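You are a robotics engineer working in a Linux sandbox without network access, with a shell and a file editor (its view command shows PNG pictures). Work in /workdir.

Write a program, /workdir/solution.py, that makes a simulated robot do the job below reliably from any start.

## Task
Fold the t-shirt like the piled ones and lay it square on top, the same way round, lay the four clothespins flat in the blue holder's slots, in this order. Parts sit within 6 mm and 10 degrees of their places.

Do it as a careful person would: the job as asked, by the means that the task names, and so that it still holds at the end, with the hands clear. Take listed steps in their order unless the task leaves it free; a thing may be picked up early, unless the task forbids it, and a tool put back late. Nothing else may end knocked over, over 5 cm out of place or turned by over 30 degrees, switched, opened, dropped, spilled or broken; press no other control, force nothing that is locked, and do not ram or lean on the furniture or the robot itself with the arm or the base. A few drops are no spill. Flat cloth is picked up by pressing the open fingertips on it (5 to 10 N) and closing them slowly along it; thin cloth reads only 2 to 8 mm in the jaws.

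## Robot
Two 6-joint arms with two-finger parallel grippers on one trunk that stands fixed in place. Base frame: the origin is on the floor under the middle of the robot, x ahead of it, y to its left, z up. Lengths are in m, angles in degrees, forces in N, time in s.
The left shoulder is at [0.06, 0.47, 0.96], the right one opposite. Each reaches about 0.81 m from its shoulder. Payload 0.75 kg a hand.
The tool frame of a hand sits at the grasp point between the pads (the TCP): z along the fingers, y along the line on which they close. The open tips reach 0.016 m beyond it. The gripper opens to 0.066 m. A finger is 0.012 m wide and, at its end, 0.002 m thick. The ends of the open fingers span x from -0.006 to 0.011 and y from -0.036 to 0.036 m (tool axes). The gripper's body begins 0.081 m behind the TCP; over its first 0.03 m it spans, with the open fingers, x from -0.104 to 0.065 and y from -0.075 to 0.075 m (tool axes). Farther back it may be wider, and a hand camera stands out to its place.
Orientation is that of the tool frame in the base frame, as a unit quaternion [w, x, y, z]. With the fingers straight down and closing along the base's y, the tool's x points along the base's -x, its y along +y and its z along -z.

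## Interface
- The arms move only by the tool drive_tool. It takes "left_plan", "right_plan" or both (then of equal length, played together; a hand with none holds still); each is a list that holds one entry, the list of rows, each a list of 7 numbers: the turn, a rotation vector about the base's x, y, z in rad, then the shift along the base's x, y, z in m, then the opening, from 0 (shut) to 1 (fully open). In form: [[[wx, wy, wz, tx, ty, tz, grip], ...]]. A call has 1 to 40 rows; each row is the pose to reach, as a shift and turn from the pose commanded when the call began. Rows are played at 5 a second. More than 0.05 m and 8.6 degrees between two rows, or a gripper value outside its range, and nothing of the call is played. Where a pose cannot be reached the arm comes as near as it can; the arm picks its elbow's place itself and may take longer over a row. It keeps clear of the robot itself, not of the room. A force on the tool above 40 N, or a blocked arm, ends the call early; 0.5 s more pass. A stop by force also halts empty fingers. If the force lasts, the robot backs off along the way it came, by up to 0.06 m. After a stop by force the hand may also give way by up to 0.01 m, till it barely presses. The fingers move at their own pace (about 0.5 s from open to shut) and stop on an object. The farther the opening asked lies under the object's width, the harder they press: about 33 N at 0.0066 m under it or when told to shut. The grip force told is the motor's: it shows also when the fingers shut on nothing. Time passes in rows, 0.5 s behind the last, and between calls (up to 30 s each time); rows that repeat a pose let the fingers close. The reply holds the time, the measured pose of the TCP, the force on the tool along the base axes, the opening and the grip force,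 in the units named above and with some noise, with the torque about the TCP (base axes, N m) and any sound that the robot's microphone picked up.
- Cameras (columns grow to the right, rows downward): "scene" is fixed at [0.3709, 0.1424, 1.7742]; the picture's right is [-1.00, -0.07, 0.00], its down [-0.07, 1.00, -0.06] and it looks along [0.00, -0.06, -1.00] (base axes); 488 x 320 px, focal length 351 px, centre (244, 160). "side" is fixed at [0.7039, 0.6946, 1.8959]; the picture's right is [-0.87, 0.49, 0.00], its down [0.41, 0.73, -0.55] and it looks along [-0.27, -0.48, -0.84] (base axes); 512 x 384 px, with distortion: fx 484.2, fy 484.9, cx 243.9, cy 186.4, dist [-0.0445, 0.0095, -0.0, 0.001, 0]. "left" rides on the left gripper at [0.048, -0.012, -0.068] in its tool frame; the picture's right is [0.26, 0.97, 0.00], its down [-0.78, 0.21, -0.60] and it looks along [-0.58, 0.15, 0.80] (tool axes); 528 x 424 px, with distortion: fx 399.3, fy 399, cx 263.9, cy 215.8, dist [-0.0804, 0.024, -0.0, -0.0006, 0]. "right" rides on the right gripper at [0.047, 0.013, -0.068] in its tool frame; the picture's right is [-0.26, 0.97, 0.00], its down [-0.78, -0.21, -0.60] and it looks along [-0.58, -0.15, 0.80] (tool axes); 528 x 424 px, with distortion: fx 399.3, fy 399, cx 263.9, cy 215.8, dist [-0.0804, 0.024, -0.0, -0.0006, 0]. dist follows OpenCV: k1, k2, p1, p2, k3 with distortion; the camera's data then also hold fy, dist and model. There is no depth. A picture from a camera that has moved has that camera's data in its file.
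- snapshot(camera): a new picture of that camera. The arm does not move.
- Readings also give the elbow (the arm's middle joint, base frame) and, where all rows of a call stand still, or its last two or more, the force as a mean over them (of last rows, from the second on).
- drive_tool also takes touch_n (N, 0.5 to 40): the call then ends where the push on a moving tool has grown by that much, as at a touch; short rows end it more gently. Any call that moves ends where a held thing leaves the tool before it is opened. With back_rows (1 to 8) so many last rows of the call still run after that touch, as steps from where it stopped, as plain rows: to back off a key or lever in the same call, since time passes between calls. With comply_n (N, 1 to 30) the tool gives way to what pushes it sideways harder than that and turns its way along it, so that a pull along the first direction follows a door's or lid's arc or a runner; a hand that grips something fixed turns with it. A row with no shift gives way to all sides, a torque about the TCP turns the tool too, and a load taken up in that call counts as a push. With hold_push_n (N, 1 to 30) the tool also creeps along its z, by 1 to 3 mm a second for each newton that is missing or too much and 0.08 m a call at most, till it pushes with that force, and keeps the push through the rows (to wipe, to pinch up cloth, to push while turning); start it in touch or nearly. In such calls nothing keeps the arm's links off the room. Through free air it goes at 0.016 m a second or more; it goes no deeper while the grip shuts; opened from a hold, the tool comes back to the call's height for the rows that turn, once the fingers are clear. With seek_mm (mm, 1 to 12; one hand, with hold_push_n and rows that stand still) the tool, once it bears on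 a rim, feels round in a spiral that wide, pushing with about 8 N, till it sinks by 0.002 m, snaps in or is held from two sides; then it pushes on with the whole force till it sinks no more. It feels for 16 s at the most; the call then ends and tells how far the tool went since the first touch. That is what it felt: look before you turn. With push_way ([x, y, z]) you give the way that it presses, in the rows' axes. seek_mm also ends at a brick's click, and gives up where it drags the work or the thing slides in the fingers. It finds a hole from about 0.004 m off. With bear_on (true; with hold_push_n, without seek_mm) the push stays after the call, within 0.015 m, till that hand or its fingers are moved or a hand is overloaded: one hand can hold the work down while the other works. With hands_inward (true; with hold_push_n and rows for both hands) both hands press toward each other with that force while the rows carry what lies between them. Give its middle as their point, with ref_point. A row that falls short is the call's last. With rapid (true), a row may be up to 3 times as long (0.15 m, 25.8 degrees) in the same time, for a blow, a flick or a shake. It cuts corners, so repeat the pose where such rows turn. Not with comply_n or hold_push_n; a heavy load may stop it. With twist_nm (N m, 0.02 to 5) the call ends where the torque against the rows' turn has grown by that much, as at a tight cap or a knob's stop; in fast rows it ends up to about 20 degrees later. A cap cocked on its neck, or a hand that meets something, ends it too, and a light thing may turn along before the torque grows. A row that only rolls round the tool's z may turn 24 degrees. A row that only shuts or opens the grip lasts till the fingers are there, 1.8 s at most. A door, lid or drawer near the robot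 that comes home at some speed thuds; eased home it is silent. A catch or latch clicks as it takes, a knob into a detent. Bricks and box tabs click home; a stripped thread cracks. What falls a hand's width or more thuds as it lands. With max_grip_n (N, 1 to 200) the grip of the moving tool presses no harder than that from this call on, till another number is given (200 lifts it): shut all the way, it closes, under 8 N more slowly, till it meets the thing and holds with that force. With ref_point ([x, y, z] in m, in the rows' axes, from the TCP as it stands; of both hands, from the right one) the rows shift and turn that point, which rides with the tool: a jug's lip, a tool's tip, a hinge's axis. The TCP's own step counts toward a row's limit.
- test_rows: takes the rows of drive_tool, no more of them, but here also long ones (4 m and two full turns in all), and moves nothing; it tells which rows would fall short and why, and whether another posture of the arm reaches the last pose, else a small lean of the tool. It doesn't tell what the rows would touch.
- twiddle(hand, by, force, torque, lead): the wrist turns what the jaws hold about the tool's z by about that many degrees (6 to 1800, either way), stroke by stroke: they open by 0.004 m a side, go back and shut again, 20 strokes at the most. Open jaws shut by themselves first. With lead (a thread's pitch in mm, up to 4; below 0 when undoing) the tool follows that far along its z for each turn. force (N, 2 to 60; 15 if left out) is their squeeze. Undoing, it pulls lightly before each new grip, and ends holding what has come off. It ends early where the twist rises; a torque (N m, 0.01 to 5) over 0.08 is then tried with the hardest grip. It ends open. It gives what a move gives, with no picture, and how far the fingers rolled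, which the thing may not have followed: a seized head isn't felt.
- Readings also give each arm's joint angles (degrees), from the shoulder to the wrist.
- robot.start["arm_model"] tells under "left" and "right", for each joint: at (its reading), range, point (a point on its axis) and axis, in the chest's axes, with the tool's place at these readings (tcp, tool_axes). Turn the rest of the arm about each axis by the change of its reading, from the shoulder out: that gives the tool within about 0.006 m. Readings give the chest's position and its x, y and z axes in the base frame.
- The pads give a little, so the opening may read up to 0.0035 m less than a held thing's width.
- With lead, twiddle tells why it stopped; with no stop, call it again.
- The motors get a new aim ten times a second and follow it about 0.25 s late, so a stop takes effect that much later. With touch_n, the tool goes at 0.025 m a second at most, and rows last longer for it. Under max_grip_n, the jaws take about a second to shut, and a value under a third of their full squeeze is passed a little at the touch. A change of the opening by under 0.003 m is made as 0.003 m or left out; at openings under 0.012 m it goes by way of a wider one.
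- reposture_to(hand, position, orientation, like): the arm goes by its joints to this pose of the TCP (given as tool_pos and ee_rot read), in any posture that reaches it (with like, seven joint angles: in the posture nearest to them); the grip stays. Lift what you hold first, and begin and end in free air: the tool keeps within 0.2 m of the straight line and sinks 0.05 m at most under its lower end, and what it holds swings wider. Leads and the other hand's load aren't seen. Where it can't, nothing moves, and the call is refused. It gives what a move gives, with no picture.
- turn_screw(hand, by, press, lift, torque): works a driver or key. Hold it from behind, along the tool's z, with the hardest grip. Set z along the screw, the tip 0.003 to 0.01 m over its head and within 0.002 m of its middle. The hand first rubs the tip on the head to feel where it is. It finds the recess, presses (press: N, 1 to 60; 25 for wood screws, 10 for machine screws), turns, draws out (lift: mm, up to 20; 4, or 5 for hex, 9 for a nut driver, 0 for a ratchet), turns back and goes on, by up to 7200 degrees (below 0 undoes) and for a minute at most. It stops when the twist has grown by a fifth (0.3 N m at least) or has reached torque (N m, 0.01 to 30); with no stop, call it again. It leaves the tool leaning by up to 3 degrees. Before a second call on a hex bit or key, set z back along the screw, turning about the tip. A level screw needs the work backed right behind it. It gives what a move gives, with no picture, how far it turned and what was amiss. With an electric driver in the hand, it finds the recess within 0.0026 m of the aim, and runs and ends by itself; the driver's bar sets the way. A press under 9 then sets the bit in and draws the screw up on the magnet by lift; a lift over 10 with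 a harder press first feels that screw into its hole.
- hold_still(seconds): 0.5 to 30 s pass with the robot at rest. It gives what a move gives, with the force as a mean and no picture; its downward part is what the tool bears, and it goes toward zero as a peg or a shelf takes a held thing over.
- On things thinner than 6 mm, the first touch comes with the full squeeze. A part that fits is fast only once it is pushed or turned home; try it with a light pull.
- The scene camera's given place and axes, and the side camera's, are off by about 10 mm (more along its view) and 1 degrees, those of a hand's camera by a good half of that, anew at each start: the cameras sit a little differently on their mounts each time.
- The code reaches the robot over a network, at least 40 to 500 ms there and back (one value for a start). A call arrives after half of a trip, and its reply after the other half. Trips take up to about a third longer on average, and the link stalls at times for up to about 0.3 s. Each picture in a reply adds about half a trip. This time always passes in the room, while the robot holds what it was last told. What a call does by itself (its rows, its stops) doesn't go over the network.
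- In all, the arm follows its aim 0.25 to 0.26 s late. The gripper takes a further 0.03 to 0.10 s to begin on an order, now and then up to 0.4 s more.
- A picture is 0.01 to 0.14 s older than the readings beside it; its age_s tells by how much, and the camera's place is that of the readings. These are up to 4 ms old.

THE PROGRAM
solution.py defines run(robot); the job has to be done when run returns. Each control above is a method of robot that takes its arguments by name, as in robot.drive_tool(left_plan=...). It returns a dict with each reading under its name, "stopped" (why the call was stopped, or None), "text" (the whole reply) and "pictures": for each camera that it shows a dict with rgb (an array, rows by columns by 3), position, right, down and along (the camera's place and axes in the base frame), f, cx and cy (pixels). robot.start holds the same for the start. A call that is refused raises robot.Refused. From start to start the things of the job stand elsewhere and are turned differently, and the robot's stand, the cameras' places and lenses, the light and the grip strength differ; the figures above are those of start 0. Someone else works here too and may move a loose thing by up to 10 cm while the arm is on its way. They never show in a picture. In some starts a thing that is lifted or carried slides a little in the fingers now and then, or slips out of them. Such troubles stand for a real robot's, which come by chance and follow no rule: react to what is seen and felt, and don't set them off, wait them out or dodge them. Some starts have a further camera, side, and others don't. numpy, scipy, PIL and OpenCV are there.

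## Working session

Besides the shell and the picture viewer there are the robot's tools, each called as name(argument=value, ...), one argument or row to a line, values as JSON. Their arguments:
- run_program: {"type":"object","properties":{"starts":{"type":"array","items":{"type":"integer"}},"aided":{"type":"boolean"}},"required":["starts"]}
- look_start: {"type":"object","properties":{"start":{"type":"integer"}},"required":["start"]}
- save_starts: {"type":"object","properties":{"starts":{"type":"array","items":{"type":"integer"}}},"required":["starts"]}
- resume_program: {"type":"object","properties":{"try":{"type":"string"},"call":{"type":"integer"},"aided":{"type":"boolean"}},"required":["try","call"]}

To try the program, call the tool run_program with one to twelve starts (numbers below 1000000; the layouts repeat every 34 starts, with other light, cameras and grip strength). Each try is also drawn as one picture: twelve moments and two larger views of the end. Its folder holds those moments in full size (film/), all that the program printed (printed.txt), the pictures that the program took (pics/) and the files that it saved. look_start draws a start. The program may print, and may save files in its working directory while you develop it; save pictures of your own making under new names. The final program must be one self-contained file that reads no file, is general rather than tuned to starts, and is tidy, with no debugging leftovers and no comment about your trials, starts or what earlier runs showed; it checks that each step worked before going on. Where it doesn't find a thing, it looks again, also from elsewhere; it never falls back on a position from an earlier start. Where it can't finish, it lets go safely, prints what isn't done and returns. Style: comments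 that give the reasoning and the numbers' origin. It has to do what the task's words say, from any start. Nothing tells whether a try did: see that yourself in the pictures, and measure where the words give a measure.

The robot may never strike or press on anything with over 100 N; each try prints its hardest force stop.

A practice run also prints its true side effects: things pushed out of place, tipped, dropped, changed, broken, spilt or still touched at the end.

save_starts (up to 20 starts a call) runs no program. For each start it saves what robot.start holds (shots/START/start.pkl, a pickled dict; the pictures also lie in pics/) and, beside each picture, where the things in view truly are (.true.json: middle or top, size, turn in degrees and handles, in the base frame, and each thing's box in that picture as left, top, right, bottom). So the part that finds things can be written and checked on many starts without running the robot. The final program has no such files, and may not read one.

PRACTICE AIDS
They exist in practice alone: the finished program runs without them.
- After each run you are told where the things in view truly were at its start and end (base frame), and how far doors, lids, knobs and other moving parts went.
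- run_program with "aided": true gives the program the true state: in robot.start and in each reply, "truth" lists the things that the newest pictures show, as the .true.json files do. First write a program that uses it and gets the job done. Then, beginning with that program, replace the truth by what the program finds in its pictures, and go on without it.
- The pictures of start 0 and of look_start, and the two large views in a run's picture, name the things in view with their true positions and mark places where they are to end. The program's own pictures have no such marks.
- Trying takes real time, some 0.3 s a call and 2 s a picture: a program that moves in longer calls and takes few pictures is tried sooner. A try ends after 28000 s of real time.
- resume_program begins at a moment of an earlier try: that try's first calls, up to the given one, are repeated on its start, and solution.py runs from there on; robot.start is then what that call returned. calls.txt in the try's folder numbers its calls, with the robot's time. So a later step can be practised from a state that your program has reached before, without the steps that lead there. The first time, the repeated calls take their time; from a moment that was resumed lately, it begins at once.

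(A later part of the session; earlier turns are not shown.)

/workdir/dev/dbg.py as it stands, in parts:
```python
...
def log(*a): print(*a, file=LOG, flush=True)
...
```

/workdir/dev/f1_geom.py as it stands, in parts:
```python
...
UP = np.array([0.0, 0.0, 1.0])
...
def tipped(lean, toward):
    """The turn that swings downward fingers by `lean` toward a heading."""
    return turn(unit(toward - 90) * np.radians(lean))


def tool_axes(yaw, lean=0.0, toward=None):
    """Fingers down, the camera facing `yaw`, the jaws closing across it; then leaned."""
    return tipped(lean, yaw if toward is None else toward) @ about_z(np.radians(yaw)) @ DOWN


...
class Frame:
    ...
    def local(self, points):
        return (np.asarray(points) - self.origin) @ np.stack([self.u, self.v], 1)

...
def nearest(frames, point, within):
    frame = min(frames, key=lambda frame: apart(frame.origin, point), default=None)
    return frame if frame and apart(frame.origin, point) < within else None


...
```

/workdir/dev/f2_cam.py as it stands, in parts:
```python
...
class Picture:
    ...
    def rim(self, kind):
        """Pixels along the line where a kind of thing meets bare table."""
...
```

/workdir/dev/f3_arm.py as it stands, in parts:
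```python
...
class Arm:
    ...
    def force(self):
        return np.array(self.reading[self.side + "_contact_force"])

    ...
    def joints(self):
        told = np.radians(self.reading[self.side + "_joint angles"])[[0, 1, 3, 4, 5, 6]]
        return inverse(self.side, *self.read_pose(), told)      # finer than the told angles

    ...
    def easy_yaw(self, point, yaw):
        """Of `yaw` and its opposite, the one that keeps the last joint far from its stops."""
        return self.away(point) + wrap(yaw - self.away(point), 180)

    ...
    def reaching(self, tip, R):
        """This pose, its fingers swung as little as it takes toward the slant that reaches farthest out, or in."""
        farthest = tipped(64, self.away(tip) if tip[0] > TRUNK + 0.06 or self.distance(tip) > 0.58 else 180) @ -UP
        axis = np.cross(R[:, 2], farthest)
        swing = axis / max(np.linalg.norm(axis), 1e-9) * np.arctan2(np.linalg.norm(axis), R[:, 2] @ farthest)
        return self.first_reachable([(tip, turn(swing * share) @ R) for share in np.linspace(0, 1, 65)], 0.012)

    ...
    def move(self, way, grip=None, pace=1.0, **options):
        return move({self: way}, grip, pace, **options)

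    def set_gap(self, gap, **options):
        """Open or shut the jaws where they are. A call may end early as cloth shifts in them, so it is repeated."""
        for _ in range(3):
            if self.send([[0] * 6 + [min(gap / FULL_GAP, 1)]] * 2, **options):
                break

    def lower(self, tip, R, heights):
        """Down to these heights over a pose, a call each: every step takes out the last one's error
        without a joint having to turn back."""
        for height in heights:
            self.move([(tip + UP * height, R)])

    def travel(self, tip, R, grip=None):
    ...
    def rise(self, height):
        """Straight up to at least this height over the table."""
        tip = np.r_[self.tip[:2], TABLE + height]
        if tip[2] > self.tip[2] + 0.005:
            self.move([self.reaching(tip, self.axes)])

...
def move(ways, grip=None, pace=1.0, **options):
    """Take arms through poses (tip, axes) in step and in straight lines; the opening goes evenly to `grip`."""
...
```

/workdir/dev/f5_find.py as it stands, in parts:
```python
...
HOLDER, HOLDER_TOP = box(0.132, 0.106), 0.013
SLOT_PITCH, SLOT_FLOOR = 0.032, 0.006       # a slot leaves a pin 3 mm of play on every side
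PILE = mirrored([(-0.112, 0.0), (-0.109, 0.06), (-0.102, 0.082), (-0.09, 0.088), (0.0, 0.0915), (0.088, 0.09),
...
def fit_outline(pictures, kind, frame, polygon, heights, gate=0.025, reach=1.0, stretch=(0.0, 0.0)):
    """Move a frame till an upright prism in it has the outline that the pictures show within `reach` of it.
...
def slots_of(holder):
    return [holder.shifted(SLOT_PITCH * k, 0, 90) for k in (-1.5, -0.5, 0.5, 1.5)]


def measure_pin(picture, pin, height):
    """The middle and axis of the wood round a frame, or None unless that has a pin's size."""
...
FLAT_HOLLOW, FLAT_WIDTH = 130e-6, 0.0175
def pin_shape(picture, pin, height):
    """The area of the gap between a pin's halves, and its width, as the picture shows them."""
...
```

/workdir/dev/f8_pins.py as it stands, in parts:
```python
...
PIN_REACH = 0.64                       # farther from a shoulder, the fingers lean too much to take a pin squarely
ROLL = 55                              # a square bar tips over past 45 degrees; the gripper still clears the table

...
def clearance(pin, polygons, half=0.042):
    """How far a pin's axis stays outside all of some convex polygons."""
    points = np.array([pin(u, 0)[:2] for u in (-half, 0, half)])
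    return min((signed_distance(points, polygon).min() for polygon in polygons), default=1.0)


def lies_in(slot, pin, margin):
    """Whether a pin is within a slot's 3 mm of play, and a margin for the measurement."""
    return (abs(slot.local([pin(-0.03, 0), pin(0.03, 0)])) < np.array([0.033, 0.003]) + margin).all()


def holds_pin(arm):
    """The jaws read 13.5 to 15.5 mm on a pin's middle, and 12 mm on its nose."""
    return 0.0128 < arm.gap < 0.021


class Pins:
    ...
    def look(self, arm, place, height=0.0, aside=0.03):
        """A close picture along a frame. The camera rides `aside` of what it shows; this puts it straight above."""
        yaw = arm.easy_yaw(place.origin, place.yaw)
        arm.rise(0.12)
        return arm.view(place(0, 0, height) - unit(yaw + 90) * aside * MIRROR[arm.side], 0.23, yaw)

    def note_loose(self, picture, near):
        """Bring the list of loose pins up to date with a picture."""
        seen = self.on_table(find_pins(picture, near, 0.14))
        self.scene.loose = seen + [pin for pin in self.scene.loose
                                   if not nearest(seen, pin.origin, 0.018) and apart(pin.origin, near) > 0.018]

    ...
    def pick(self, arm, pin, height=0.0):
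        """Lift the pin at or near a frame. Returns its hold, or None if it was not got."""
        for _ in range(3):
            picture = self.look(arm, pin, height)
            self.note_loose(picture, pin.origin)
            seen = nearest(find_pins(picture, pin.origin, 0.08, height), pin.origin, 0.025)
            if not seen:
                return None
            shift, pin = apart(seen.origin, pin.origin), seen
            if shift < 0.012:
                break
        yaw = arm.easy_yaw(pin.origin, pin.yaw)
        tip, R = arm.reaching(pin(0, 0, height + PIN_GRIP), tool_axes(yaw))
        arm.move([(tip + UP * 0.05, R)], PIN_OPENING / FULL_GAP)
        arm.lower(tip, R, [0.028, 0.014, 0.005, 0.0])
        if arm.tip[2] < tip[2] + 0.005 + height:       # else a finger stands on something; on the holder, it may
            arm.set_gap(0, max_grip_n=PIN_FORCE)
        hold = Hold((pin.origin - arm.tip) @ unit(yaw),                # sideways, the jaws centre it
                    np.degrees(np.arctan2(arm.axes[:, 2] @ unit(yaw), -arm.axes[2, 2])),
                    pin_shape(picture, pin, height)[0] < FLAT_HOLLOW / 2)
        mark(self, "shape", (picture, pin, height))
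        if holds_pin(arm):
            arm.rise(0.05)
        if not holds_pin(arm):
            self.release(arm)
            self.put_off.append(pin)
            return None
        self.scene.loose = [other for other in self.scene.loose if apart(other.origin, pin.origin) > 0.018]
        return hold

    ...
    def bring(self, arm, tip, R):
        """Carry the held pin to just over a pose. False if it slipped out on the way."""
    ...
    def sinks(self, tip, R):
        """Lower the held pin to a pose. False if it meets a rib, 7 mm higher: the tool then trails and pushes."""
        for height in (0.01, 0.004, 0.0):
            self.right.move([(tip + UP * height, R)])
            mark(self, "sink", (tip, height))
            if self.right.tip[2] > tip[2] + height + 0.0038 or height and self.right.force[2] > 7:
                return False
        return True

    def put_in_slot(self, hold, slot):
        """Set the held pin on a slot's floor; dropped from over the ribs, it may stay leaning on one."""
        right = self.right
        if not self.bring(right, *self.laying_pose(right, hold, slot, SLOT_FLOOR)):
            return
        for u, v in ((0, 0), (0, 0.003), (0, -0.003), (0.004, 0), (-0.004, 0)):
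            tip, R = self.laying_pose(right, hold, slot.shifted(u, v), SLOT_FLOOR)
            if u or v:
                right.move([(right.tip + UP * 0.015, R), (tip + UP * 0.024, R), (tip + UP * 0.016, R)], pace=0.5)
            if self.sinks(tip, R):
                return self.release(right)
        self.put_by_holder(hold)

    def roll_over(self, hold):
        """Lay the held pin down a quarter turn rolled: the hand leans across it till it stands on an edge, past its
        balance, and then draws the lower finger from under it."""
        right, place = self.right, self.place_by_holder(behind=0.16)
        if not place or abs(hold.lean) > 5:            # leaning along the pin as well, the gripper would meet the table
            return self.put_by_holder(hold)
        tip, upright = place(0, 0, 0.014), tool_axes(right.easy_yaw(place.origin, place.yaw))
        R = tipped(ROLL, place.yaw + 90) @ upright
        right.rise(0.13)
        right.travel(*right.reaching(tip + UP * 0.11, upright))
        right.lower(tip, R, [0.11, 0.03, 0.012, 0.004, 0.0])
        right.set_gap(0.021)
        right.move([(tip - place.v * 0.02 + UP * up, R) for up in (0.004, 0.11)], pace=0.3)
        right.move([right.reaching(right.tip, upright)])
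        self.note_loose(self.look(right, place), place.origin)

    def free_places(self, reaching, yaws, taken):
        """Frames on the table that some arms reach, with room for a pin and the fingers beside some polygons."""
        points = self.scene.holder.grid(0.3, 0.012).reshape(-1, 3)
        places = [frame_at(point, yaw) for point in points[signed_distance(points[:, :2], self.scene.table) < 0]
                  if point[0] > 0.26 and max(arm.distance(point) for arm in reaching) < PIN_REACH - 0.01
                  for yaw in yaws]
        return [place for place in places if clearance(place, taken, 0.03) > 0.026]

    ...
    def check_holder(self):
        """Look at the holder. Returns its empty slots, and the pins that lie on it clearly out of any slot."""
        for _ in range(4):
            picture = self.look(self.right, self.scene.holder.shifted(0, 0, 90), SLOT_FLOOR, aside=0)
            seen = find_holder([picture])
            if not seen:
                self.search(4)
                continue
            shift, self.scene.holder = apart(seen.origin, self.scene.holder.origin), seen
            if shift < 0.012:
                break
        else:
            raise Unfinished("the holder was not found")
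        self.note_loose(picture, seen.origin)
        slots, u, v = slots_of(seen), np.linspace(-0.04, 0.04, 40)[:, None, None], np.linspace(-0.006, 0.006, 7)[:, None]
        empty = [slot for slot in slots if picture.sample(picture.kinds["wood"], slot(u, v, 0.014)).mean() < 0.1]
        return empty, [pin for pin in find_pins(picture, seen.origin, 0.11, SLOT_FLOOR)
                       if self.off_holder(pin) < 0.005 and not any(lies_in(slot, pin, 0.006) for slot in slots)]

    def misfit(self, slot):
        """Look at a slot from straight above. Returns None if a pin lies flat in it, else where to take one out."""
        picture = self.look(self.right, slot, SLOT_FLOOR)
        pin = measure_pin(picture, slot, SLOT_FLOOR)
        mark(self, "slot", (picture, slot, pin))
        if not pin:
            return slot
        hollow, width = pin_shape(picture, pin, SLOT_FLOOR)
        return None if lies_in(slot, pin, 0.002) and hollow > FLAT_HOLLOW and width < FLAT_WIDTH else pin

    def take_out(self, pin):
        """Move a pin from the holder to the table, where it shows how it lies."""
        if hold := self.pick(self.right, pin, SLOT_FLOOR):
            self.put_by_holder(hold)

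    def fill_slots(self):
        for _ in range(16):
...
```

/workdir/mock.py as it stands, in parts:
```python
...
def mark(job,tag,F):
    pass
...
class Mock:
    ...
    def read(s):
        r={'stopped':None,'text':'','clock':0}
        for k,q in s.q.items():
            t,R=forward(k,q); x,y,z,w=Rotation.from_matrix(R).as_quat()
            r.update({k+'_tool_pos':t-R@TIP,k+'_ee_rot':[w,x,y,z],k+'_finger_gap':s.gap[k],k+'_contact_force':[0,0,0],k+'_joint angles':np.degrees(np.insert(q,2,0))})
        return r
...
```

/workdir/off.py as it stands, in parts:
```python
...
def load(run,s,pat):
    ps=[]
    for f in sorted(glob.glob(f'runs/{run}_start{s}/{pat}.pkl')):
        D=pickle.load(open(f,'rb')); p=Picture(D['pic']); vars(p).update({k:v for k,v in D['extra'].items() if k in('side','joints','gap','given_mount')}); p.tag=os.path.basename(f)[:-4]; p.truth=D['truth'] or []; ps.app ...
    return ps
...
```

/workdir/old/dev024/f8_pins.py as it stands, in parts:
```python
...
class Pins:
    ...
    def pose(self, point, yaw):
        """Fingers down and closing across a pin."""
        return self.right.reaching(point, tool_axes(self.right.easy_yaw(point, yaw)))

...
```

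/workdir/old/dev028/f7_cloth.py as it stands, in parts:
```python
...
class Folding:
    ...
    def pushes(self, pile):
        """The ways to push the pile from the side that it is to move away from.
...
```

```bash
cd /workdir; grep -vE '^  pic|^  done|^  fit' runs/036_start17/log.txt | cut -c1-190 | head -150
```

```text
== C
== S
== P
holder (1.2, 2.4, -0.1) 4 [] true []
  shape [227.5  16.5] ('tilt', 0, 'z', 8)
pick right [ 0.393 -0.199] (0.2, 0, False) 0.0138
put_in_slot
  sink 10 [ 1.2 -0.2 -0.2] [0.6 0.1 1.1] 0.0138
  sink 4 [-1.5 -0.1 -0.3] [-1.9 -3.1  1.2] 0.0138
  sink 0 [0.9 0.6 1. ] [0.2 1.7 1.7] 0.0138
holder (1.3, 2.3, -0.5) 3 [] true [(2.6, 47.1, 0.0, 14, 0)]
  shape [256.2  15.5] ('tilt', 0, 'z', 8)
pick right [ 0.258 -0.151] (-0.2, 0, False) 0.0138
put_in_slot
  sink 10 [1.2 1.2 0.8] [1.1 1.2 1.4] 0.0138
  sink 4 [-0.5 -0.8  1.2] [ 1.3 -0.2  0.8] 0.0138
  sink 0 [-1.6  0.2 -0.2] [1.  0.5 1.6] 0.0138
holder (1.1, 2.5, -0.7) 2 [] true [(0.2, 16.1, 0.0, 14, 0), (2.6, 47.1, 0.0, 14, 0)]
  shape [226.2  15.5] ('tilt', 0, 'z', 8)
pick right [ 0.325 -0.053] (-2.1, 0, False) 0.0136
put_in_slot
  sink 10 [-0.5  0.2  0.2] [0.9 0.2 1.3] 0.0136
  sink 4 [-0.7 -0.1 -0.4] [0.8 0.3 1.5] 0.0136
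  sink 0 [-1.2  0.3 -0.7] [-1.3 -0.3  2.1] 0.0136
holder (0.9, 1.9, -0.5) 1 [] true [(-0.1, -15.1, -1.0, 14, 0), (0.2, 16.1, 0.0, 14, 0), (2.6, 47.1, 0.0, 14, 0)]
  shape [219.5  15. ] ('tilt', 0, 'z', 8)
pick right [ 0.257 -0.035] (1.7, 0, False) 0.0138
put_in_slot
  sink 10 [0.1 0.6 0.9] [1.4 1.2 1.3] 0.0138
  sink 4 [-1.7  0.2 -0.6] [ 0.9 -0.1  1. ] 0.0138
  sink 0 [-0.2  0.2  1.3] [-2.8  0.4  1.3] 0.0138
holder (1.3, 2.4, -0.4) 0 [] true [(-0.1, -15.1, -1.0, 14, 0), (-0.6, -47.4, -1.0, 14, 0), (0.2, 16.1, 0.0, 14, 0), (2.6, 47.1, 0.0, 14, 0)]
  slot [245.5  15.5] ('tilt', 0, 'z', 14) seen (0.6, -2.9, 1.0) own (1.4, -1.6, 1.1) true (2.6, -0.9, 0.0)
  slot [240.  15.] ('tilt', 0, 'z', 14) seen (-0.3, -0.6, 0.3) own (-0.3, -1.1, 0.6) true (0.2, 0.1, 0.0)
  slot [246.8  15. ] ('tilt', 0, 'z', 14) seen (-0.7, -0.2, -0.7) own (-0.6, -0.4, -0.4) true (-0.1, 0.9, -1.0)
  slot [234.2  15.5] ('tilt', 0, 'z', 14) seen (0.6, 0.5, -1.4) own (-0.7, 0.0, -1.3) true (-0.6, 0.6, -1.0)
STATE first [(-0.1, -15.1, -1.0, 14, 0), (-0.6, -47.4, -1.0, 14, 0), (0.2, 16.1, 0.0, 14, 0), (2.6, 47.1, 0.0, 14, 0)]
== Q
  shape [242.   15.5] ('tilt', 0, 'z', 14)
pick right [ 0.289 -0.294] (-1.7, 0, False) 0.0138
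roll_over
STATE rolled [(-0.1, -15.1, -1.0, 14, 0), (-0.6, -47.4, -1.0, 14, 0), (131.3, -7.3, -8.0, 7, 90), (2.6, 47.1, 0.0, 14, 0)]
  shape [239.5  15.5] ('tilt', 0, 'z', 14)
pick right [ 0.293 -0.326] (1.0, 0, False) 0.0138
dropped at (0.007, 0)
  shape [243.5  15.5] ('tilt', 0, 'z', 14)
pick right [ 0.285 -0.262] (2.1, 0, False) 0.0138
put at (0.005, 0)
put_in_slot
  sink 10 [ 1.  -0.   0.4] [ 0.8 -0.2  1.7] 0.0138
  sink 4 [-0.2 -0.2  0.8] [ 0.7 -0.9  3.4] 0.0138
  sink 0 [-0.2  0.4  1.7] [-1.9 -2.1 12.7] 0.0138
STATE messed [(8.0, -15.3, 0.0, 18, 5), (-0.6, -47.4, -2.0, 14, 0), (131.3, -7.3, -8.0, 7, 90), (4.7, 47.8, 0.0, 17, 5)]
== U
holder (1.5, 1.0, -0.8) 1 [] true [(8.0, -15.3, 0.0, 18, 5), (-0.6, -47.4, -2.0, 14, 0), (4.7, 47.8, 0.0, 17, 5)]
  shape [ 3.5 16.5] ('tilt', 90, 'z', 7)
pick right [ 0.419 -0.3  ] (-0.2, 0, True) 0.0152
roll_over
holder (1.7, 1.6, -0.8) 1 [] true [(8.0, -15.3, 0.0, 18, 5), (-0.6, -47.4, -2.0, 14, 0), (4.7, 47.8, 0.0, 17, 5)]
  shape [212.   15.5] ('tilt', 180, 'z', 8)
pick right [ 0.423 -0.304] (-0.8, 0, False) 0.0138
put_in_slot
  sink 10 [1.4 0.6 0.5] [1.3 0.5 1.2] 0.0138
  sink 4 [ 0.2 -0.1 -0.3] [0.7 0.7 1.1] 0.0138
  sink 0 [-1.  -0.9  0.1] [-3.1 -2.4  1.4] 0.0138
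holder (1.5, 1.6, -0.9) 0 [] true [(8.0, -15.3, 0.0, 18, 5), (-0.6, -47.4, -2.0, 14, 0), (1.1, 15.0, -1.0, 14, 180), (4.7, 47.8, 0.0, 17, 5)]
  slot [259.5  16. ] ('tilt', 5, 'z', 17) seen (2.6, -1.1, 0.3) own (4.0, -0.8, 0.1) true (4.7, -0.2, 0.0)
  slot [222.2  15.5] ('tilt', 180, 'z', 14) seen (0.2, -1.5, -0.7) own (0.3, -2.1, -1.0) true (1.1, -1.0, -1.0)
  slot [269.2  15.5] ('tilt', 5, 'z', 18) seen (9.6, 0.5, 0.0) own (8.3, -0.0, -0.2) true (8.0, 0.7, 0.0)
  slot [249.5  15.5] ('tilt', 0, 'z', 14) seen (-0.3, -0.5, -0.7) own (-0.6, 0.1, -1.2) true (-0.6, 0.6, -2.0)
take_out
  shape [252.2  16. ] ('tilt', 5, 'z', 18)
pick right [ 0.302 -0.324] (1.9, 0, False) 0.0138
put_down
holder (0.5, 2.2, 0.1) 1 [] true [(-0.6, -47.4, -1.0, 14, 0), (1.1, 15.0, -1.0, 14, 180), (3.8, 48.9, 0.0, 17, 5)]
  shape [306.2  17. ] ('tilt', 0, 'z', 8)
pick right [ 0.371 -0.302] (-0.2, 0, False) 0.0138
put_in_slot
  sink 10 [-1.  -1.  -0.2] [-2.1 -2.3  1.1] 0.0138
  sink 4 [0.3 0.6 0.4] [ 1.4 -0.1  1.4] 0.0138
  sink 0 [ 0.3  0.3 -0.8] [-3.  -1.3  1.8] 0.0138
holder (1.4, 2.1, -0.4) 0 [] true [(2.9, -15.5, 0.0, 14, 0), (-0.6, -47.4, -1.0, 14, 0), (1.1, 15.0, -1.0, 14, 180), (3.8, 48.9, 0.0, 17, 5)]
  slot [277.  16.] ('tilt', 5, 'z', 17) seen (2.6, -0.9, -0.3) own (4.1, -0.8, -0.3) true (3.8, 0.9, 0.0)
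  slot [234.5  15. ] ('tilt', 180, 'z', 14) seen (0.3, -0.9, -1.0) own (0.3, -2.2, -1.0) true (1.1, -1.0, -1.0)
  slot [237.2  15.5] ('tilt', 0, 'z', 14) seen (2.3, 0.3, 0.0) own (2.4, -0.5, -0.1) true (2.9, 0.5, 0.0)
  slot [254.5  15.5] ('tilt', 0, 'z', 14) seen (-0.5, 0.6, -1.0) own (-0.7, 0.3, -1.2) true (-0.6, 0.6, -1.0)
STATE repaired [(2.9, -15.5, 0.0, 14, 0), (-0.6, -47.4, -1.0, 14, 0), (1.1, 15.0, -1.0, 14, 180), (3.8, 48.9, 0.0, 17, 5)]
== R
  shape [228.7  15.5] ('tilt', 180, 'z', 14)
pick right [ 0.288 -0.295] (0.2, 0, False) 0.0138
roll_over
STATE rolled [(2.9, -15.5, 0.0, 14, 0), (-0.6, -47.4, -1.0, 14, 0), (132.1, -8.5, -9.0, 7, 90), (3.8, 48.9, 0.0, 17, 5)]
  shape [251.7  15. ] ('tilt', 0, 'z', 14)
pick right [ 0.297 -0.358] (-1.3, 0, False) 0.0138
dropped at (0.012, 0.003, 12)
  shape [291.2  15. ] ('tilt', 0, 'z', 14)
pick right [ 0.293 -0.326] (0.3, 0, False) 0.0136
put at (0, -0.0055)
put_in_slot
  sink 10 [-0.1 -0.6 -0.5] [1.2 1.  1.6] 0.0136
  sink 4 [-0.8  0.9  1.5] [-3.2 -2.4  5.6] 0.0136
  sink 0 [1.1 1.4 1.5] [-0.9  0.3 12.2] 0.0136
STATE messed [(-3.6, -18.7, -1.0, 17, 7), (12.6, -47.2, 11.0, 21, 0), (132.2, -7.5, -9.0, 7, 90), (3.7, 48.0, 0.0, 17, 5)]
== V
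holder (1.2, 0.6, -0.2) 1 [(14.9, -54.3, 11.0)] true [(-3.6, -18.7, -1.0, 17, 7), (12.6, -47.2, 11.0, 21, 0), (3.7, 48.0, 0.0, 17, 5)]
take_out
  shape [266.5  15.5] ('tilt', 0, 'z', 21)
pick right [ 0.311 -0.363] (-0.2, 0, False) 0.0138
put_down
holder (0.7, 1.2, -0.0) 2 [] true [(-3.6, -18.7, -1.0, 17, 7), (3.7, 48.0, 0.0, 17, 5)]
  shape [ 2.8 16.5] ('tilt', 90, 'z', 7)
pick right [ 0.42  -0.301] (1.2, 0, True) 0.0152
roll_over
holder (0.6, 1.8, -0.0) 2 [] true [(-3.6, -18.7, -1.0, 17, 7), (3.7, 48.0, 0.0, 17, 5)]
  shape [222.   15.5] ('tilt', 0, 'z', 8)
pick right [ 0.425 -0.299] (0.5, 0, False) 0.0138
put_in_slot
  sink 10 [ 0.  -0.1  0.4] [0.6 0.2 0.9] 0.0136
  sink 4 [ 0.1 -0.1 -1.4] [ 1.2 -0.8  0.9] 0.0136
  sink 0 [ 0.8  0.2 -0.3] [-0.9 -2.5  3.3] 0.0138
holder (1.1, 2.1, 0.2) 1 [] true [(-3.6, -18.7, -1.0, 17, 7), (-0.6, 17.3, 0.0, 14, 0), (3.7, 48.0, 0.0, 17, 5)]
  shape [235.   15.5] ('tilt', 0, 'z', 8)
pick right [ 0.313 -0.215] (-0.3, 1, False) 0.0138
put_in_slot
  sink 10 [-0.   0.3 -2. ] [0.3 1.1 1.6] 0.0138
  sink 4 [0.4 0.2 0.8] [0.4 1.5 1.4] 0.0138
  sink 0 [ 1.1 -0.3  0.6] [0.6 1.3 2. ] 0.0138
holder (1.7, 1.3, 0.1) 0 [] true [(-3.6, -18.7, -1.0, 17, 8), (1.2, -48.6, 0.0, 14, 0), (-0.7, 16.3, 0.0, 14, 0), (3.7, 48.0, 0.0, 17, 5)]
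  slot [270.2  16. ] ('tilt', 5, 'z', 17) seen (3.5, -0.9, -0.3) own (3.8, -1.0, -0.4) true (3.7, -0.0, 0.0)
  slot [245.5  15. ] ('tilt', 0, 'z', 14) seen (-0.1, 0.4, -0.3) own (-0.3, -0.4, -0.4) true (-0.7, 0.3, 0.0)
  slot [267.5  15.5] ('tilt', 8, 'z', 17) seen (-2.9, -3.1, -0.3) own (-3.0, -3.4, -0.3) true (-3.6, -2.7, -1.0)
  slot [251.5  15.2] ('tilt', 0, 'z', 14) seen (1.0, -0.7, 0.0) own (1.2, -0.6, 0.3) true (1.2, -0.6, 0.0)
STATE repaired [(-3.6, -18.7, -1.0, 17, 8), (1.2, -48.6, 0.0, 14, 0), (-0.7, 16.3, 0.0, 14, 0), (3.7, 48.0, 0.0, 17, 5)]
```

```bash
cd /workdir; sed -n '/^== U/,/STATE repaired/p' runs/036_start8/log.txt | grep -vE '^  done|^  fit|^holder' | cut -c1-150 | head -40; echo; grep -B3 -A3 SHORT runs/036_start12/log.txt | grep -v '^  pic' | cut -c1-200 | head -40; grep -c SHORT runs/036_*/log.txt | tr '\n' ' '; echo; grep -h -E '^(pick|roll_over|put_down|take_out|==)' runs/036_start25/log.txt | cut -c1-70 | sed -n '8,60p'
```

```text
== U
  pic U0 right
  pic U1 right
  shape [ 1.2 16.5] ('tilt', 90, 'z', 7)
pick right [ 0.421 -0.203] (2.7, 0, True) 0.0153
roll_over
  pic U2 right
  pic U3 right
  pic U4 right
  shape [ 2.5 16.5] ('tilt', 90, 'z', 7)
pick right [ 0.441 -0.197] (-0.6, 0, True) 0.0153
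roll_over
  pic U5 right
  pic U6 right
  pic U7 right
  shape [ 5.5 16.5] ('tilt', 90, 'z', 7)
pick right [ 0.442 -0.201] (0.8, 0, True) 0.0153
roll_over
  pic U8 right
  pic U9 right
  pic U10 right
  shape [ 6.2 16.5] ('tilt', 90, 'z', 7)
pick right [ 0.446 -0.202] (2.1, 0, True) 0.0153
roll_over
  pic U11 right
  pic U12 right
  pic U13 right
  shape [ 4.2 16.5] ('tilt', 90, 'z', 7)
pick right [ 0.444 -0.199] (0.0, 0, True) 0.0153
roll_over
  pic U14 right
  pic U15 right
  pic U16 right
  shape [ 5.2 16.5] ('tilt', 90, 'z', 7)
pick right [ 0.448 -0.202] (2.1, 0, True) 0.0153
roll_over
  pic U17 right
  pic U18 right
  pic U19 right
  shape [ 5.8 16.5] ('tilt', 90, 'z', 7)

  shape [ 2.2 16.5] ('tilt', 90, 'z', 7)
pick right [ 0.336 -0.221] (-0.6, 0, True) 0.0152
roll_over
   SHORT right 0.075 [ 0.424 -0.174  0.784] stopped in row 1 (right hand): the held thing left the tool; the commanded pose is now the []
  done roll_over 0.0657 [-3.5 -4.   0.3]
holder (-2.0, -1.1, 0.2) 1 [] true [(-0.5, -18.4, 1.0, 14, 0), (-2.5, 48.0, 0.0, 14, 0), (1.0, -45.6, 1.0, 14, 180)]
   SHORT right 0.027 [ 0.504 -0.185  0.749] stopped in row 1 (right hand): the force on the tool passed its limit at 46 N (the reading []
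  shape [ 1.2 13. ] ('tilt', 90, 'z', 7)
pick right [ 0.508 -0.184] None 0.032
holder (-2.9, -1.4, 0.4) 1 [] true [(-0.5, -18.4, 1.0, 14, 0), (-2.5, 48.0, 0.0, 14, 0), (1.0, -45.6, 1.0, 14, 180)]
   SHORT right 0.021 [ 0.506 -0.185  0.754]  []
   SHORT right 0.027 [ 0.506 -0.185  0.749] stopped in row 1 (right hand): the force on the tool passed its limit at 43 N (the reading []
  shape [ 3. 16.] ('tilt', 90, 'z', 7)
pick right [ 0.504 -0.185] None 0.0314
runs/036_start0/log.txt:1 runs/036_start12/log.txt:4 runs/036_start14/log.txt:0 runs/036_start17/log.txt:0 runs/036_start2/log.txt:0 runs/036_start25/log.txt:1 runs/036_start3/log.txt:0 runs/036_start33/log.txt:2 runs/036_start7/log.txt:1 runs/036_start8/log.txt:0 
== Q
pick right [ 0.358 -0.341] (0.2, 0, False) 0.0135
roll_over
pick right [ 0.36 -0.31] (-0.6, 0, False) 0.0138
pick right [ 0.365 -0.246] (-0.2, 0, False) 0.0138
== U
pick right [ 0.477 -0.316] (-0.1, 0, True) 0.0154
roll_over
pick right [ 0.479 -0.286] (0.2, 0, True) 0.0154
roll_over
pick right [ 0.482 -0.285] (2.5, 0, True) 0.0154
roll_over
pick right [ 0.481 -0.292] (-1.3, 0, True) 0.0154
roll_over
pick right [ 0.477 -0.288] (-0.0, 0, True) 0.0154
roll_over
pick right [ 0.477 -0.287] (0.5, 0, True) 0.0151
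roll_over
pick right [ 0.481 -0.286] (0.4, 0, True) 0.0154
roll_over
pick right [ 0.481 -0.287] (1.4, 0, True) 0.0154
roll_over
pick right [ 0.482 -0.287] (0.2, 0, True) 0.0154
roll_over
pick right [ 0.48  -0.306] (-0.4, 0, False) 0.0138
== R
pick right [ 0.359 -0.31 ] (-2.2, 1, False) 0.0135
roll_over
pick right [ 0.361 -0.278] (0.1, 0, False) 0.0138
pick right [ 0.356 -0.342] (0.6, 0, False) 0.0138
== V
take_out
pick right [ 0.349 -0.283] (0.1, 0, False) 0.0138
put_down
pick right [ 0.478 -0.292] (1.5, 0, False) 0.0138
pick right [ 0.365 -0.199] (-0.4, 0, False) 0.0138
take_out
pick right [ 0.357 -0.345] (0.1, 0, True) 0.0154
put_down
pick right [ 0.445 -0.299] (2.0, 0, True) 0.0154
roll_over
pick right [ 0.479 -0.29 ] (-1.2, 0, True) 0.0154
roll_over
pick right [ 0.478 -0.291] (-0.2, 0, True) 0.0154
roll_over
pick right [ 0.479 -0.292] (2.2, 0, True) 0.0154
roll_over
pick right [ 0.481 -0.295] (1.2, 0, True) 0.0154
roll_over
pick right [ 0.48  -0.292] (0.6, 0, True) 0.0154
roll_over
pick right [ 0.478 -0.29 ] (0.4, 0, True) 0.0151
roll_over
```

```bash
cd /workdir; cat > sinkstat.py <<'E'
import glob,re,sys,numpy as np
N=[];O=[];S=[]
for f in [f for p in sys.argv[1:] for f in glob.glob(p+'/log.txt')]:
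    L=open(f).read().split('\n'); off=False
    for i,l in enumerate(L):
        if l.startswith('put at'): off=l[7:]
        if l.startswith('  done put_in_slot'): off=False
        if l.startswith('  sink'):
            x=list(map(float,re.findall(r'-?\d+\.?\d*',l))); (O if off else N).append((f[5:16],off,x[0],x[3],x[6],x[7]))
        if l.startswith('  slot') and 'true' in l and 'None' not in l:
            x=list(map(float,re.findall(r'-?\d+\.?\d*',l))); S.append(x)
for h in sorted({n[2] for n in N})[::-1]:
    A=np.array([n[3:] for n in N if n[2]==h]); print(h,len(A),'lag',np.percentile(A[:,0],[0,5,50,95,100]),'F',np.percentile(A[:,1],[0,5,50,90,95,100]))
last=None
for o in O:
    if o[:2]!=last: print('\n',*o[:2],end=' ')
    last=o[:2]; print(o[2:],end='')
S=np.array(S); print('\nslots',len(S))
for n,k in(('seen',4),('own',7)): d=S[:,k:k+3]-S[:,10:13]; m=(S[:,2]%180<6); print(n,d[m].mean(0).round(1),d[m].std(0).round(1),abs(d[m]).max(0))
m=(S[:,2]%180==0)&(S[:,3]==14); print('seated',m.sum(),'hollow',np.percentile(S[m,0],[0,5,50]),'width',np.percentile(S[m,1],[50,95,100]),'own u',np.sort(abs(S[m,7]))[-12:],'v',np.sort(abs(S[m,8]))[-5:])
print(S[~m][:,[0,1,2,3,7,8,10,11]])
E
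python3 sinkstat.py 'runs/036*'
```

```text
10.0 80 lag [-2.    -1.505 -0.1    0.8    1.   ] F [0.2   0.595 1.3   1.9   2.005 2.4  ]
4.0 80 lag [-1.9   -1.3    0.1    1.805  2.9  ] F [-0.4    0.595  1.3    2.46   3.315  6.4  ]
0.0 80 lag [-0.9   -0.8    0.2    2.335  6.   ] F [-0.1    0.5    1.6    3.95  10.605 14.4  ]

 036_start12 (0, 0.0055) (10.0, -1.4, 0.3, 0.0135)(4.0, 1.1, 1.2, 0.0135)(0.0, -1.0, 2.4, 0.0135)
 036_start12 (0.005, 0) (10.0, -0.5, 1.0, 0.0135)(4.0, 3.2, 5.8, 0.0135)(0.0, 4.6, 13.5, 0.0139)(10.0, -1.5, 1.3, 0.0135)(4.0, 0.9, 0.1, 0.0135)(0.0, 4.5, 9.3, 0.0135)(10.0, -0.2, 0.5, 0.0135)(4.0, 1.2, 1.8, 0.0135)(0.0, 4.4, 12.8, 0.0135)(10.0, -0.9, 1.9, 0.0135)(4.0, 0.8, 2.2, 0.0135)(0.0, 4.1, 10.9, 0.0135)(10.0, -0.3, 1.3, 0.0135)(4.0, 0.3, 3.2, 0.0135)(0.0, 3.8, 10.7, 0.0135)
 036_start8/ (0, 0.0055) (10.0, 0.6, 1.6, 0.0138)(4.0, 1.2, 7.2, 0.0138)(10.0, -0.8, 1.7, 0.0138)(4.0, 1.4, 3.0, 0.0138)(0.0, 4.3, 12.1, 0.0139)(10.0, 0.1, 1.7, 0.0138)(4.0, 0.8, 1.8, 0.0138)(0.0, -0.3, 1.4, 0.0138)
 036_start3/ (-0.005, 0) (10.0, 0.7, 1.0, 0.0137)(4.0, 1.6, 3.3, 0.0137)(0.0, 3.6, 9.3, 0.0137)
 036_start3/ (0, 0.0055) (10.0, -0.1, 0.8, 0.0137)(4.0, -0.2, 1.3, 0.0137)(0.0, -0.2, 1.5, 0.0137)
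 036_start17 (0.005, 0) (10.0, 0.4, 1.7, 0.0138)(4.0, 0.8, 3.4, 0.0138)(0.0, 1.7, 12.7, 0.0138)
 036_start17 (0, -0.0055) (10.0, -0.5, 1.6, 0.0136)(4.0, 1.5, 5.6, 0.0136)(0.0, 1.5, 12.2, 0.0136)
 036_start14 (0, -0.0055) (10.0, 0.3, 1.5, 0.014)(4.0, 2.7, 6.8, 0.014)(0.0, 3.1, 13.5, 0.0143)
 036_start14 (-0.005, 0) (10.0, -0.8, 0.8, 0.0136)(4.0, 2.6, 3.5, 0.0136)(0.0, 6.3, 12.3, 0.0136)(10.0, 0.3, -0.9, 0.0136)(4.0, -0.3, 2.6, 0.0136)(0.0, 2.6, 12.3, 0.0136)
 036_start7/ (-0.005, 0) (10.0, 0.2, 2.0, 0.0138)(4.0, 0.0, 1.0, 0.0138)(0.0, 0.6, 4.2, 0.0138)
 036_start7/ (0, 0.0055) (10.0, -1.4, 1.2, 0.0138)(4.0, 2.1, 9.1, 0.0138)(10.0, -0.3, 0.7, 0.0138)(4.0, 2.3, 6.9, 0.0138)(0.0, 4.2, 13.9, 0.0141)(10.0, 0.2, -1.5, 0.0138)(4.0, 1.5, 2.4, 0.0138)(0.0, 3.2, 11.9, 0.0138)
 036_start0/ (0, 0.0055) (10.0, -0.3, 1.9, 0.0137)(4.0, 3.0, 5.2, 0.0137)(0.0, 4.6, 12.4, 0.014)(10.0, -1.3, 0.5, 0.0137)(4.0, 0.6, 2.0, 0.0137)(0.0, 4.2, 9.5, 0.0137)(10.0, -0.4, 1.2, 0.0137)(4.0, 0.6, 2.2, 0.0137)(0.0, -0.6, 1.5, 0.0137)
 036_start0/ (0.005, 0) (10.0, -0.6, 0.6, 0.0137)(4.0, 1.9, 2.7, 0.0137)(0.0, 2.9, 5.3, 0.0137)
 036_start25 (0.005, 0) (10.0, 0.7, 0.5, 0.0138)(4.0, 0.9, 1.3, 0.0138)(0.0, -0.7, 2.0, 0.0138)
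 036_start25 (0, -0.0055) (10.0, -0.0, 2.0, 0.0138)(4.0, 1.8, 8.5, 0.0138)(10.0, -1.4, 0.7, 0.0138)(4.0, 1.5, 5.8, 0.0138)(0.0, 1.2, 9.6, 0.0138)
 036_start33 (0.005, 0) (10.0, -0.0, 1.3, 0.0139)(4.0, 0.0, 2.0, 0.0139)(0.0, 2.4, 8.7, 0.0139)
 036_start33 (0, -0.0055) (10.0, -0.4, 1.4, 0.0139)(4.0, 1.5, 5.2, 0.0139)(0.0, -0.3, 8.7, 0.0139)
 036_start2/ (0, -0.0055) (10.0, -2.0, 0.7, 0.0137)(4.0, 0.7, 1.1, 0.0137)(0.0, -1.4, 1.5, 0.0137)
 036_start2/ (-0.005, 0) (10.0, 1.4, 0.8, 0.0137)(4.0, 0.9, 3.2, 0.0137)(0.0, 1.9, 5.6, 0.0137)
slots 160
seen [-0.3  0.2  0.1] [1.  1.1 0.5] [3.5 3.  1.3]
own [ 0.  -0.1  0.2] [0.5 0.7 0.5] [1.7 2.  1.3]
seated 136 hollow [155.2  171.8  229.65] width [15.5 16.  16.5] own u [2.1 2.1 2.2 2.2 2.4 2.4 2.6 2.6 2.7 2.9 3.  3.1] v [2.8 2.9 2.9 3.3 3.4]
[[ 3.200e+00  2.000e+01  6.200e+01  1.600e+01  1.000e+00 -1.400e+00
  -2.000e-01 -1.500e+00]
 [ 1.500e+00  1.700e+01  9.000e+01  1.300e+01 -1.000e-01 -1.000e-01
  -1.100e+00  5.000e-01]
 [ 2.432e+02  1.600e+01  5.000e+00  1.800e+01 -4.900e+00 -1.100e+00
  -5.000e+00 -1.300e+00]
 [ 2.292e+02  1.550e+01  5.000e+00  1.800e+01  7.200e+00 -1.600e+00
   7.200e+00 -2.400e+00]
 [ 2.595e+02  1.600e+01  5.000e+00  1.700e+01  4.000e+00 -8.000e-01
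   4.700e+00 -2.000e-01]
 [ 2.692e+02  1.550e+01  5.000e+00  1.800e+01  8.300e+00 -0.000e+00
   8.000e+00  7.000e-01]
 [ 2.770e+02  1.600e+01  5.000e+00  1.700e+01  4.100e+00 -8.000e-01
   3.800e+00  9.000e-01]
 [ 2.702e+02  1.600e+01  5.000e+00  1.700e+01  3.800e+00 -1.000e+00
   3.700e+00 -0.000e+00]
 [ 2.675e+02  1.550e+01  8.000e+00  1.700e+01 -3.000e+00 -3.400e+00
  -3.600e+00 -2.700e+00]
 [ 4.500e+00  1.700e+01  9.000e+01  1.300e+01  3.000e-01 -1.000e+00
   6.000e-01 -6.000e-01]
 [ 3.200e+00  1.700e+01  9.000e+01  1.300e+01  1.000e-01 -2.100e+00
  -3.000e-01 -3.000e+00]
 [ 2.578e+02  1.550e+01  5.000e+00  1.800e+01 -5.800e+00 -1.900e+00
  -4.100e+00 -1.200e+00]
 [ 2.722e+02  1.550e+01  5.000e+00  1.800e+01  6.800e+00 -2.500e+00
   6.000e+00 -1.000e+00]
 [ 2.575e+02  1.580e+01  5.000e+00  1.800e+01  8.100e+00 -7.000e-01
   7.700e+00 -2.000e-01]
 [ 5.500e+00  2.050e+01  5.900e+01  1.600e+01 -5.000e-01 -2.500e+00
  -7.000e-01 -2.000e+00]
 [ 3.200e+00  1.750e+01  9.000e+01  1.300e+01  1.100e+00  6.000e-01
   1.200e+00  1.000e+00]
 [ 2.625e+02  1.600e+01  5.000e+00  1.800e+01  5.000e+00  1.200e+00
   4.600e+00  8.000e-01]
 [ 6.800e+00  1.700e+01  9.000e+01  1.300e+01 -5.000e-01  8.000e-01
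  -5.000e-01 -0.000e+00]
 [ 2.615e+02  1.600e+01  5.000e+00  1.700e+01  4.100e+00  3.000e-01
   3.500e+00 -1.000e-01]
 [ 2.135e+02  1.600e+01  5.000e+00  1.800e+01  3.700e+00 -1.900e+00
   4.400e+00 -3.800e+00]
 [ 1.800e+00  2.100e+01  1.200e+02  1.600e+01  7.000e-01  2.300e+00
   4.000e-01  2.100e+00]
 [ 2.652e+02  1.550e+01  5.000e+00  1.800e+01  6.100e+00  4.000e-01
   5.300e+00  1.000e+00]
 [ 2.550e+02  1.550e+01  5.000e+00  1.800e+01  5.900e+00  7.000e-01
   4.700e+00  1.400e+00]
 [ 2.550e+02  1.550e+01  5.000e+00  1.700e+01 -3.300e+00 -3.000e-01
  -3.700e+00  9.000e-01]]
```

```bash
cd /workdir; python3 - <<'E'
import glob,re
for f in sorted(glob.glob('runs/036*/log.txt')):
    L=[l for l in open(f).read().split('\n') if not l.startswith('  pic')]; off=False
    for i,l in enumerate(L):
        if l.startswith('put at'): off=True
        if l.startswith('  done put_in_slot'): off=False
        if l.startswith('  sink 0') and not off:
            x=list(map(float,re.findall(r'-?\d+\.?\d*',l)))
            if x[6]>3.9:
                j=next(j for j in range(i,len(L)) if L[j].startswith('holder')); k=next(j for j in range(i,0,-1) if L[j].startswith('holder'))
                print(f[5:16],L[k][:28],L[i-1].strip(),'|',l.strip(),'\n      ',L[j][L[j].index('true'):])
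E
grep -h SHORT runs/036_start{0,25,33,7}/log.txt | cut -c1-150
```

```text
036_start12 holder (-3.1, -2.1, -0.0) 1  sink 4 [2.9 2.1 2.9] [0.7 1.2 5.5] 0.0135 | sink 0 [3.2 1.7 6. ] [-2.8  0.9 14.4] 0.0139 
       true [(-0.6, -16.5, -1.0, 14, 0), (-0.9, 14.8, -1.0, 14, 0), (-2.3, 46.4, -1.0, 14, 0), (-0.9, -46.6, 0.0, 14, 0)]
036_start12 holder (-3.1, -2.1, -0.0) 1  sink 4 [1.  0.2 0.9] [-3.4 -1.9  3.3] 0.0139 | sink 0 [ 0.6 -0.8  0.3] [ 0.9 -0.4  4.4] 0.0139 
       true [(-0.6, -16.5, -1.0, 14, 0), (-0.9, 14.8, -1.0, 14, 0), (-2.3, 46.4, -1.0, 14, 0), (-0.9, -46.6, 0.0, 14, 0)]
036_start14 holder (-0.3, 0.2, 0.1) 2 [] sink 4 [ 0.  -0.5  1.1] [-0.5  1.2  0.5] 0.014 | sink 0 [-0.  -0.4  1.1] [-0.4  0.   5.5] 0.014 
       true [(1.3, 17.8, 1.0, 14, 0), (0.5, -49.1, -1.0, 14, 0), (-0.3, 46.9, 1.0, 14, 180)]
036_start3/ holder (-1.1, -1.2, 0.3) 1 [ sink 4 [0.8 0.8 2.1] [-0.1  0.6  4.7] 0.0137 | sink 0 [1.1 0.9 3. ] [-1.1 -0.9 13.6] 0.0137 
       true [(-2.8, 49.9, 0.0, 14, 180), (-2.8, -47.6, 1.0, 14, 0), (-2.4, -14.8, 0.0, 14, 180), (-0.8, 18.7, -1.0, 14, 0)]
036_start3/ holder (-0.4, -1.5, 0.6) 1 [ sink 4 [0.3 0.5 0.4] [-2.3 -1.   3. ] 0.0137 | sink 0 [-0.   0.7  2.3] [-0.4  0.1 13.6] 0.0137 
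       true [(-1.2, 48.7, 0.0, 14, 0), (2.2, -49.0, 0.0, 14, 0), (1.0, -16.7, -1.0, 14, 180), (0.2, 17.5, -1.0, 14, 0)]
036_start33 holder (-0.2, -0.0, -0.4) 1  sink 4 [0.2 0.  0.1] [-1.3 -3.2  2. ] 0.0139 | sink 0 [1.3 1.4 3. ] [-0.7 -0.2 10.6] 0.0139 
       true [(-1.0, -47.8, 0.0, 14, 180), (1.6, 17.0, -1.0, 14, 0), (1.2, 48.8, 0.0, 14, 0), (-0.6, -17.3, 0.0, 14, 0)]
036_start7/ holder (-1.0, 1.2, -0.4) 3 [ sink 4 [ 2.  -0.2  1.6] [-3.8 -1.8  3.1] 0.0134 | sink 0 [2.2 0.7 3.1] [ 1.6  0.9 10.7] 0.0134 
       true [(6.0, 15.0, 1.0, 18, 5), (2.0, 47.0, 1.0, 14, 0)]
036_start8/ holder (0.4, -0.6, 0.4) 4 [] sink 4 [ 0.5 -0.6  0.1] [ 1.7 -1.2  3.6] 0.0138 | sink 0 [ 0.2 -0.9  1.3] [-1.4  0.   8.6] 0.0138 
       true [(-0.5, 47.1, -1.0, 14, 0)]
   SHORT right 0.023 [ 0.32 -0.49  1.02]  []
   SHORT right 0.002 [ 0.357 -0.34   0.762] stopped in row 3 (right hand): the held thing left the tool; the commanded pose is now the []
   SHORT right 0.02 [0.194 0.044 0.841]  ['rightan: row 14 (row 14: joint 2 at its end (1 is at the shoulder); short by 0.004 m and 3.0 degrees)']
   SHORT right 0.118 [ 0.161 -0.005  1.013]  ['rightan: row 18 (row 18: joint 5 at its end (1 is at the shoulder); short by 0.024 m and 2.0 degrees)']
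   SHORT right 0.004 [ 0.396 -0.342  0.764] stopped in row 3 (right hand): the held thing left the tool; the commanded pose is now the []
```

```bash
cd /workdir; python3 - <<'E'
s=open('dev/f8_pins.py').read()
def rep(a,b,n=1):
    global s
    assert s.count(a)==n,(a,s.count(a)); s=s.replace(a,b)
a=s.index("def lies_in("); b=s.index("def holds_pin(")
s=s[:a]+'''def lies_in(slot, pin, along, across):
    """Whether a pin's middle is this near a slot's along it, and both its ends this near across it."""
    ends = slot.local([pin(-0.03, 0), pin(0.03, 0)])
    return abs(ends[:, 0].mean()) < along and abs(ends[:, 1]).max() < across


'''+s[b:]
rep('''        arm.lower(tip, R, [0.028, 0.014, 0.005, 0.0])
        if arm.tip[2] < tip[2] + 0.005 + height:       # else a finger stands on something; on the holder, it may
''','''        # A hand that stays high has a finger on something. On the holder, that may be a pin under this one.
        if arm.lower(tip, R, [0.028, 0.014, 0.005, 0.0]) or height:
''')
rep('''        for height in (0.01, 0.004, 0.0):
            self.right.move([(tip + UP * height, R)])
            mark(self, "sink", (tip, height))
            if self.right.tip[2] > tip[2] + height + 0.0038 or height and self.right.force[2] > 7:
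                return False
        return True
''','''        for height in (0.01, 0.004, 0.001):
            free = self.right.lower(tip, R, [height])
            mark(self, "sink", (tip, height))
            if not free or self.right.force[2] > 7:
                return False
        return True
''')
rep('''"""Lower the held pin to a pose. False if it meets a rib, 7 mm higher: the tool then trails and pushes."""''','''"""Lower the held pin to a pose. False if it meets a rib 7 mm higher, which pushes back with about 10 N."""''')
rep("((0, 0), (0, 0.003), (0, -0.003), (0.004, 0), (-0.004, 0))","((0, 0), (0.003, 0), (-0.003, 0), (0, 0.003), (0, -0.003))")
a=s.index("        tip, upright = place(0, 0, 0.014)"); b=s.index("    def free_places(")
s=s[:a]+'''        # The pin's lowest edge is 0.012 m under the fingertips; short of the table, it would tip back over them.
        tip, upright = place(0, 0, 0.0105), tool_axes(right.easy_yaw(place.origin, place.yaw))
        R = tipped(ROLL, place.yaw + 90) @ upright
        if self.bring(right, *right.reaching(tip + UP * 0.015, upright)):
            right.lower(tip, R, [0.03, 0.012, 0.004, 0.0])
            right.set_gap(0.021)
            right.move([(tip - place.v * 0.025, R)], pace=0.2)
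            right.rise(0.1)
            right.move([right.reaching(right.tip, upright)])
            self.note_loose(self.look(right, place), place.origin)

'''+s[b:]
rep("ROLL = 55 ","ROLL = 54 ")
rep("not any(lies_in(slot, pin, 0.006) for slot in slots)]","not any(lies_in(slot, pin, 0.01, 0.009) for slot in slots)]")
a=s.index("    def misfit("); b=s.index("    def take_out(")
s=s[:a]+'''    def misfit(self, slot):
        """Look at a slot from straight above. Returns None if a pin lies flat in it, else where to take one out.

        A pin that is off by more than the slot's play rides on its rim. Within one picture, that shows to 0.5 mm.
        """
        picture = self.look(self.right, slot, SLOT_FLOOR)
        holder = fit_outline([picture], "holder", self.scene.holder, HOLDER, [0.001, HOLDER_TOP])
        slot = nearest(slots_of(holder), slot.origin, 1.0)
        pin = measure_pin(picture, slot, SLOT_FLOOR)
        mark(self, "slot", (picture, slot, pin))
        if not pin:
            return slot
        hollow, width = pin_shape(picture, pin, SLOT_FLOOR)
        return None if lies_in(slot, pin, 0.0033, 0.005) and hollow > FLAT_HOLLOW and width < FLAT_WIDTH else pin

'''+s[b:]
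rep('''        return [place for place in places if clearance(place, taken, 0.03) > 0.026]''','''        return [place for place in places if clearance(place, taken, 0.03) > 0.026]''')
open('dev/f8_pins.py','w').write(s)
s=open('dev/f3_arm.py').read()
rep('''        """Down to these heights over a pose, a call each: every step takes out the last one's error
        without a joint having to turn back."""
        for height in heights:
            self.move([(tip + UP * height, R)])
''','''        """Down to these heights over a pose, a call each: every step takes out the last one's error without a
        joint having to turn back. False if the hand comes to rest on something: free, it ends within 3 mm."""
        for height in heights:
            self.move([(tip + UP * height, R)])
            if self.tip[2] > tip[2] + height + 0.005 and self.force[2] > 7:
                return False
        return True
''')
open('dev/f3_arm.py','w').write(s)
s=open('dev/f5_find.py').read()
rep("SLOT_PITCH, SLOT_FLOOR = 0.032, 0.006       # a slot leaves a pin 3 mm of play on every side","SLOT_PITCH, SLOT_FLOOR = 0.032, 0.006       # a slot leaves a pin 3 mm of play on every side")
open('dev/f5_find.py','w').write(s)
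E
grep -n "\.lower(" dev/f[0-9]*.py | cut -c1-150; python3 - <<'E'
import glob,pickle,numpy as np
# vertical force after free lowering steps, and after blocked ones
F=[];B=[]
for f in glob.glob('/workdir/runs/03[4-6]*/joints.pkl'):
    for j in pickle.load(open(f,'rb')):
        if j['n']==1 and not j['opt'] and j['d'][2]<-.002 and np.hypot(*j['d'][:2])<.01:
            (B if j['miss'][2]>.005 else F).append((j['miss'][2]*1000,j['F'][2]))
F=np.array(F);B=np.array(B); print(len(F),np.percentile(F[:,1],[1,50,90,99]),len(B)); print(B[np.argsort(B[:,1])].round(1).tolist()[:60])
E
```

```text
dev/f7_cloth.py:117:    arm.lower(first.origin, R, [thickness + 0.03, thickness])
dev/f8_pins.py:90:        if arm.lower(tip, R, [0.028, 0.014, 0.005, 0.0]) or height:
dev/f8_pins.py:117:        arm.lower(tip, R, [0.025, 0.015])
dev/f8_pins.py:131:            arm.lower(tip, R, [0.008, 0.003, 0.0])
dev/f8_pins.py:138:            free = self.right.lower(tip, R, [height])
dev/f8_pins.py:167:            right.lower(tip, R, [0.03, 0.012, 0.004, 0.0])
4306 [-0.3    1.4    2.3    7.295] 76
[[6.5, 0.0], [5.2, 0.1], [7.6, 0.2], [5.9, 0.2], [6.9, 0.3], [5.1, 0.3], [5.4, 0.3], [7.2, 0.4], [5.2, 0.5], [6.9, 0.5], [7.5, 0.5], [5.4, 0.6], [6.9, 0.7], [8.2, 0.7], [6.2, 0.8], [6.5, 0.8], [5.2, 0.8], [5.5, 0.9], [5.3, 0.9], [74.7, 0.9], [5.6, 0.9], [5.8, 0.9], [6.4, 1.0], [5.0, 1.0], [6.4, 1.0], [5.2, 1.0], [5.4, 1.1], [9.9, 1.1], [6.1, 1.1], [6.3, 1.1], [5.4, 1.2], [7.1, 1.2], [5.8, 1.2], [7.1, 1.3], [5.1, 1.3], [5.0, 1.3], [6.1, 1.3], [6.1, 1.4], [5.5, 1.4], [5.1, 1.4], [5.0, 1.4], [6.0, 1.5], [7.8, 1.5], [8.9, 1.5], [6.0, 1.6], [6.4, 1.6], [5.4, 1.6], [5.2, 1.6], [5.3, 1.7], [5.8, 1.8], [5.3, 1.8], [5.7, 1.8], [6.9, 2.1], [6.4, 2.2], [8.1, 2.2], [5.4, 2.3], [5.1, 2.4], [6.8, 2.5], [5.5, 2.6], [5.6, 3.2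]]
```

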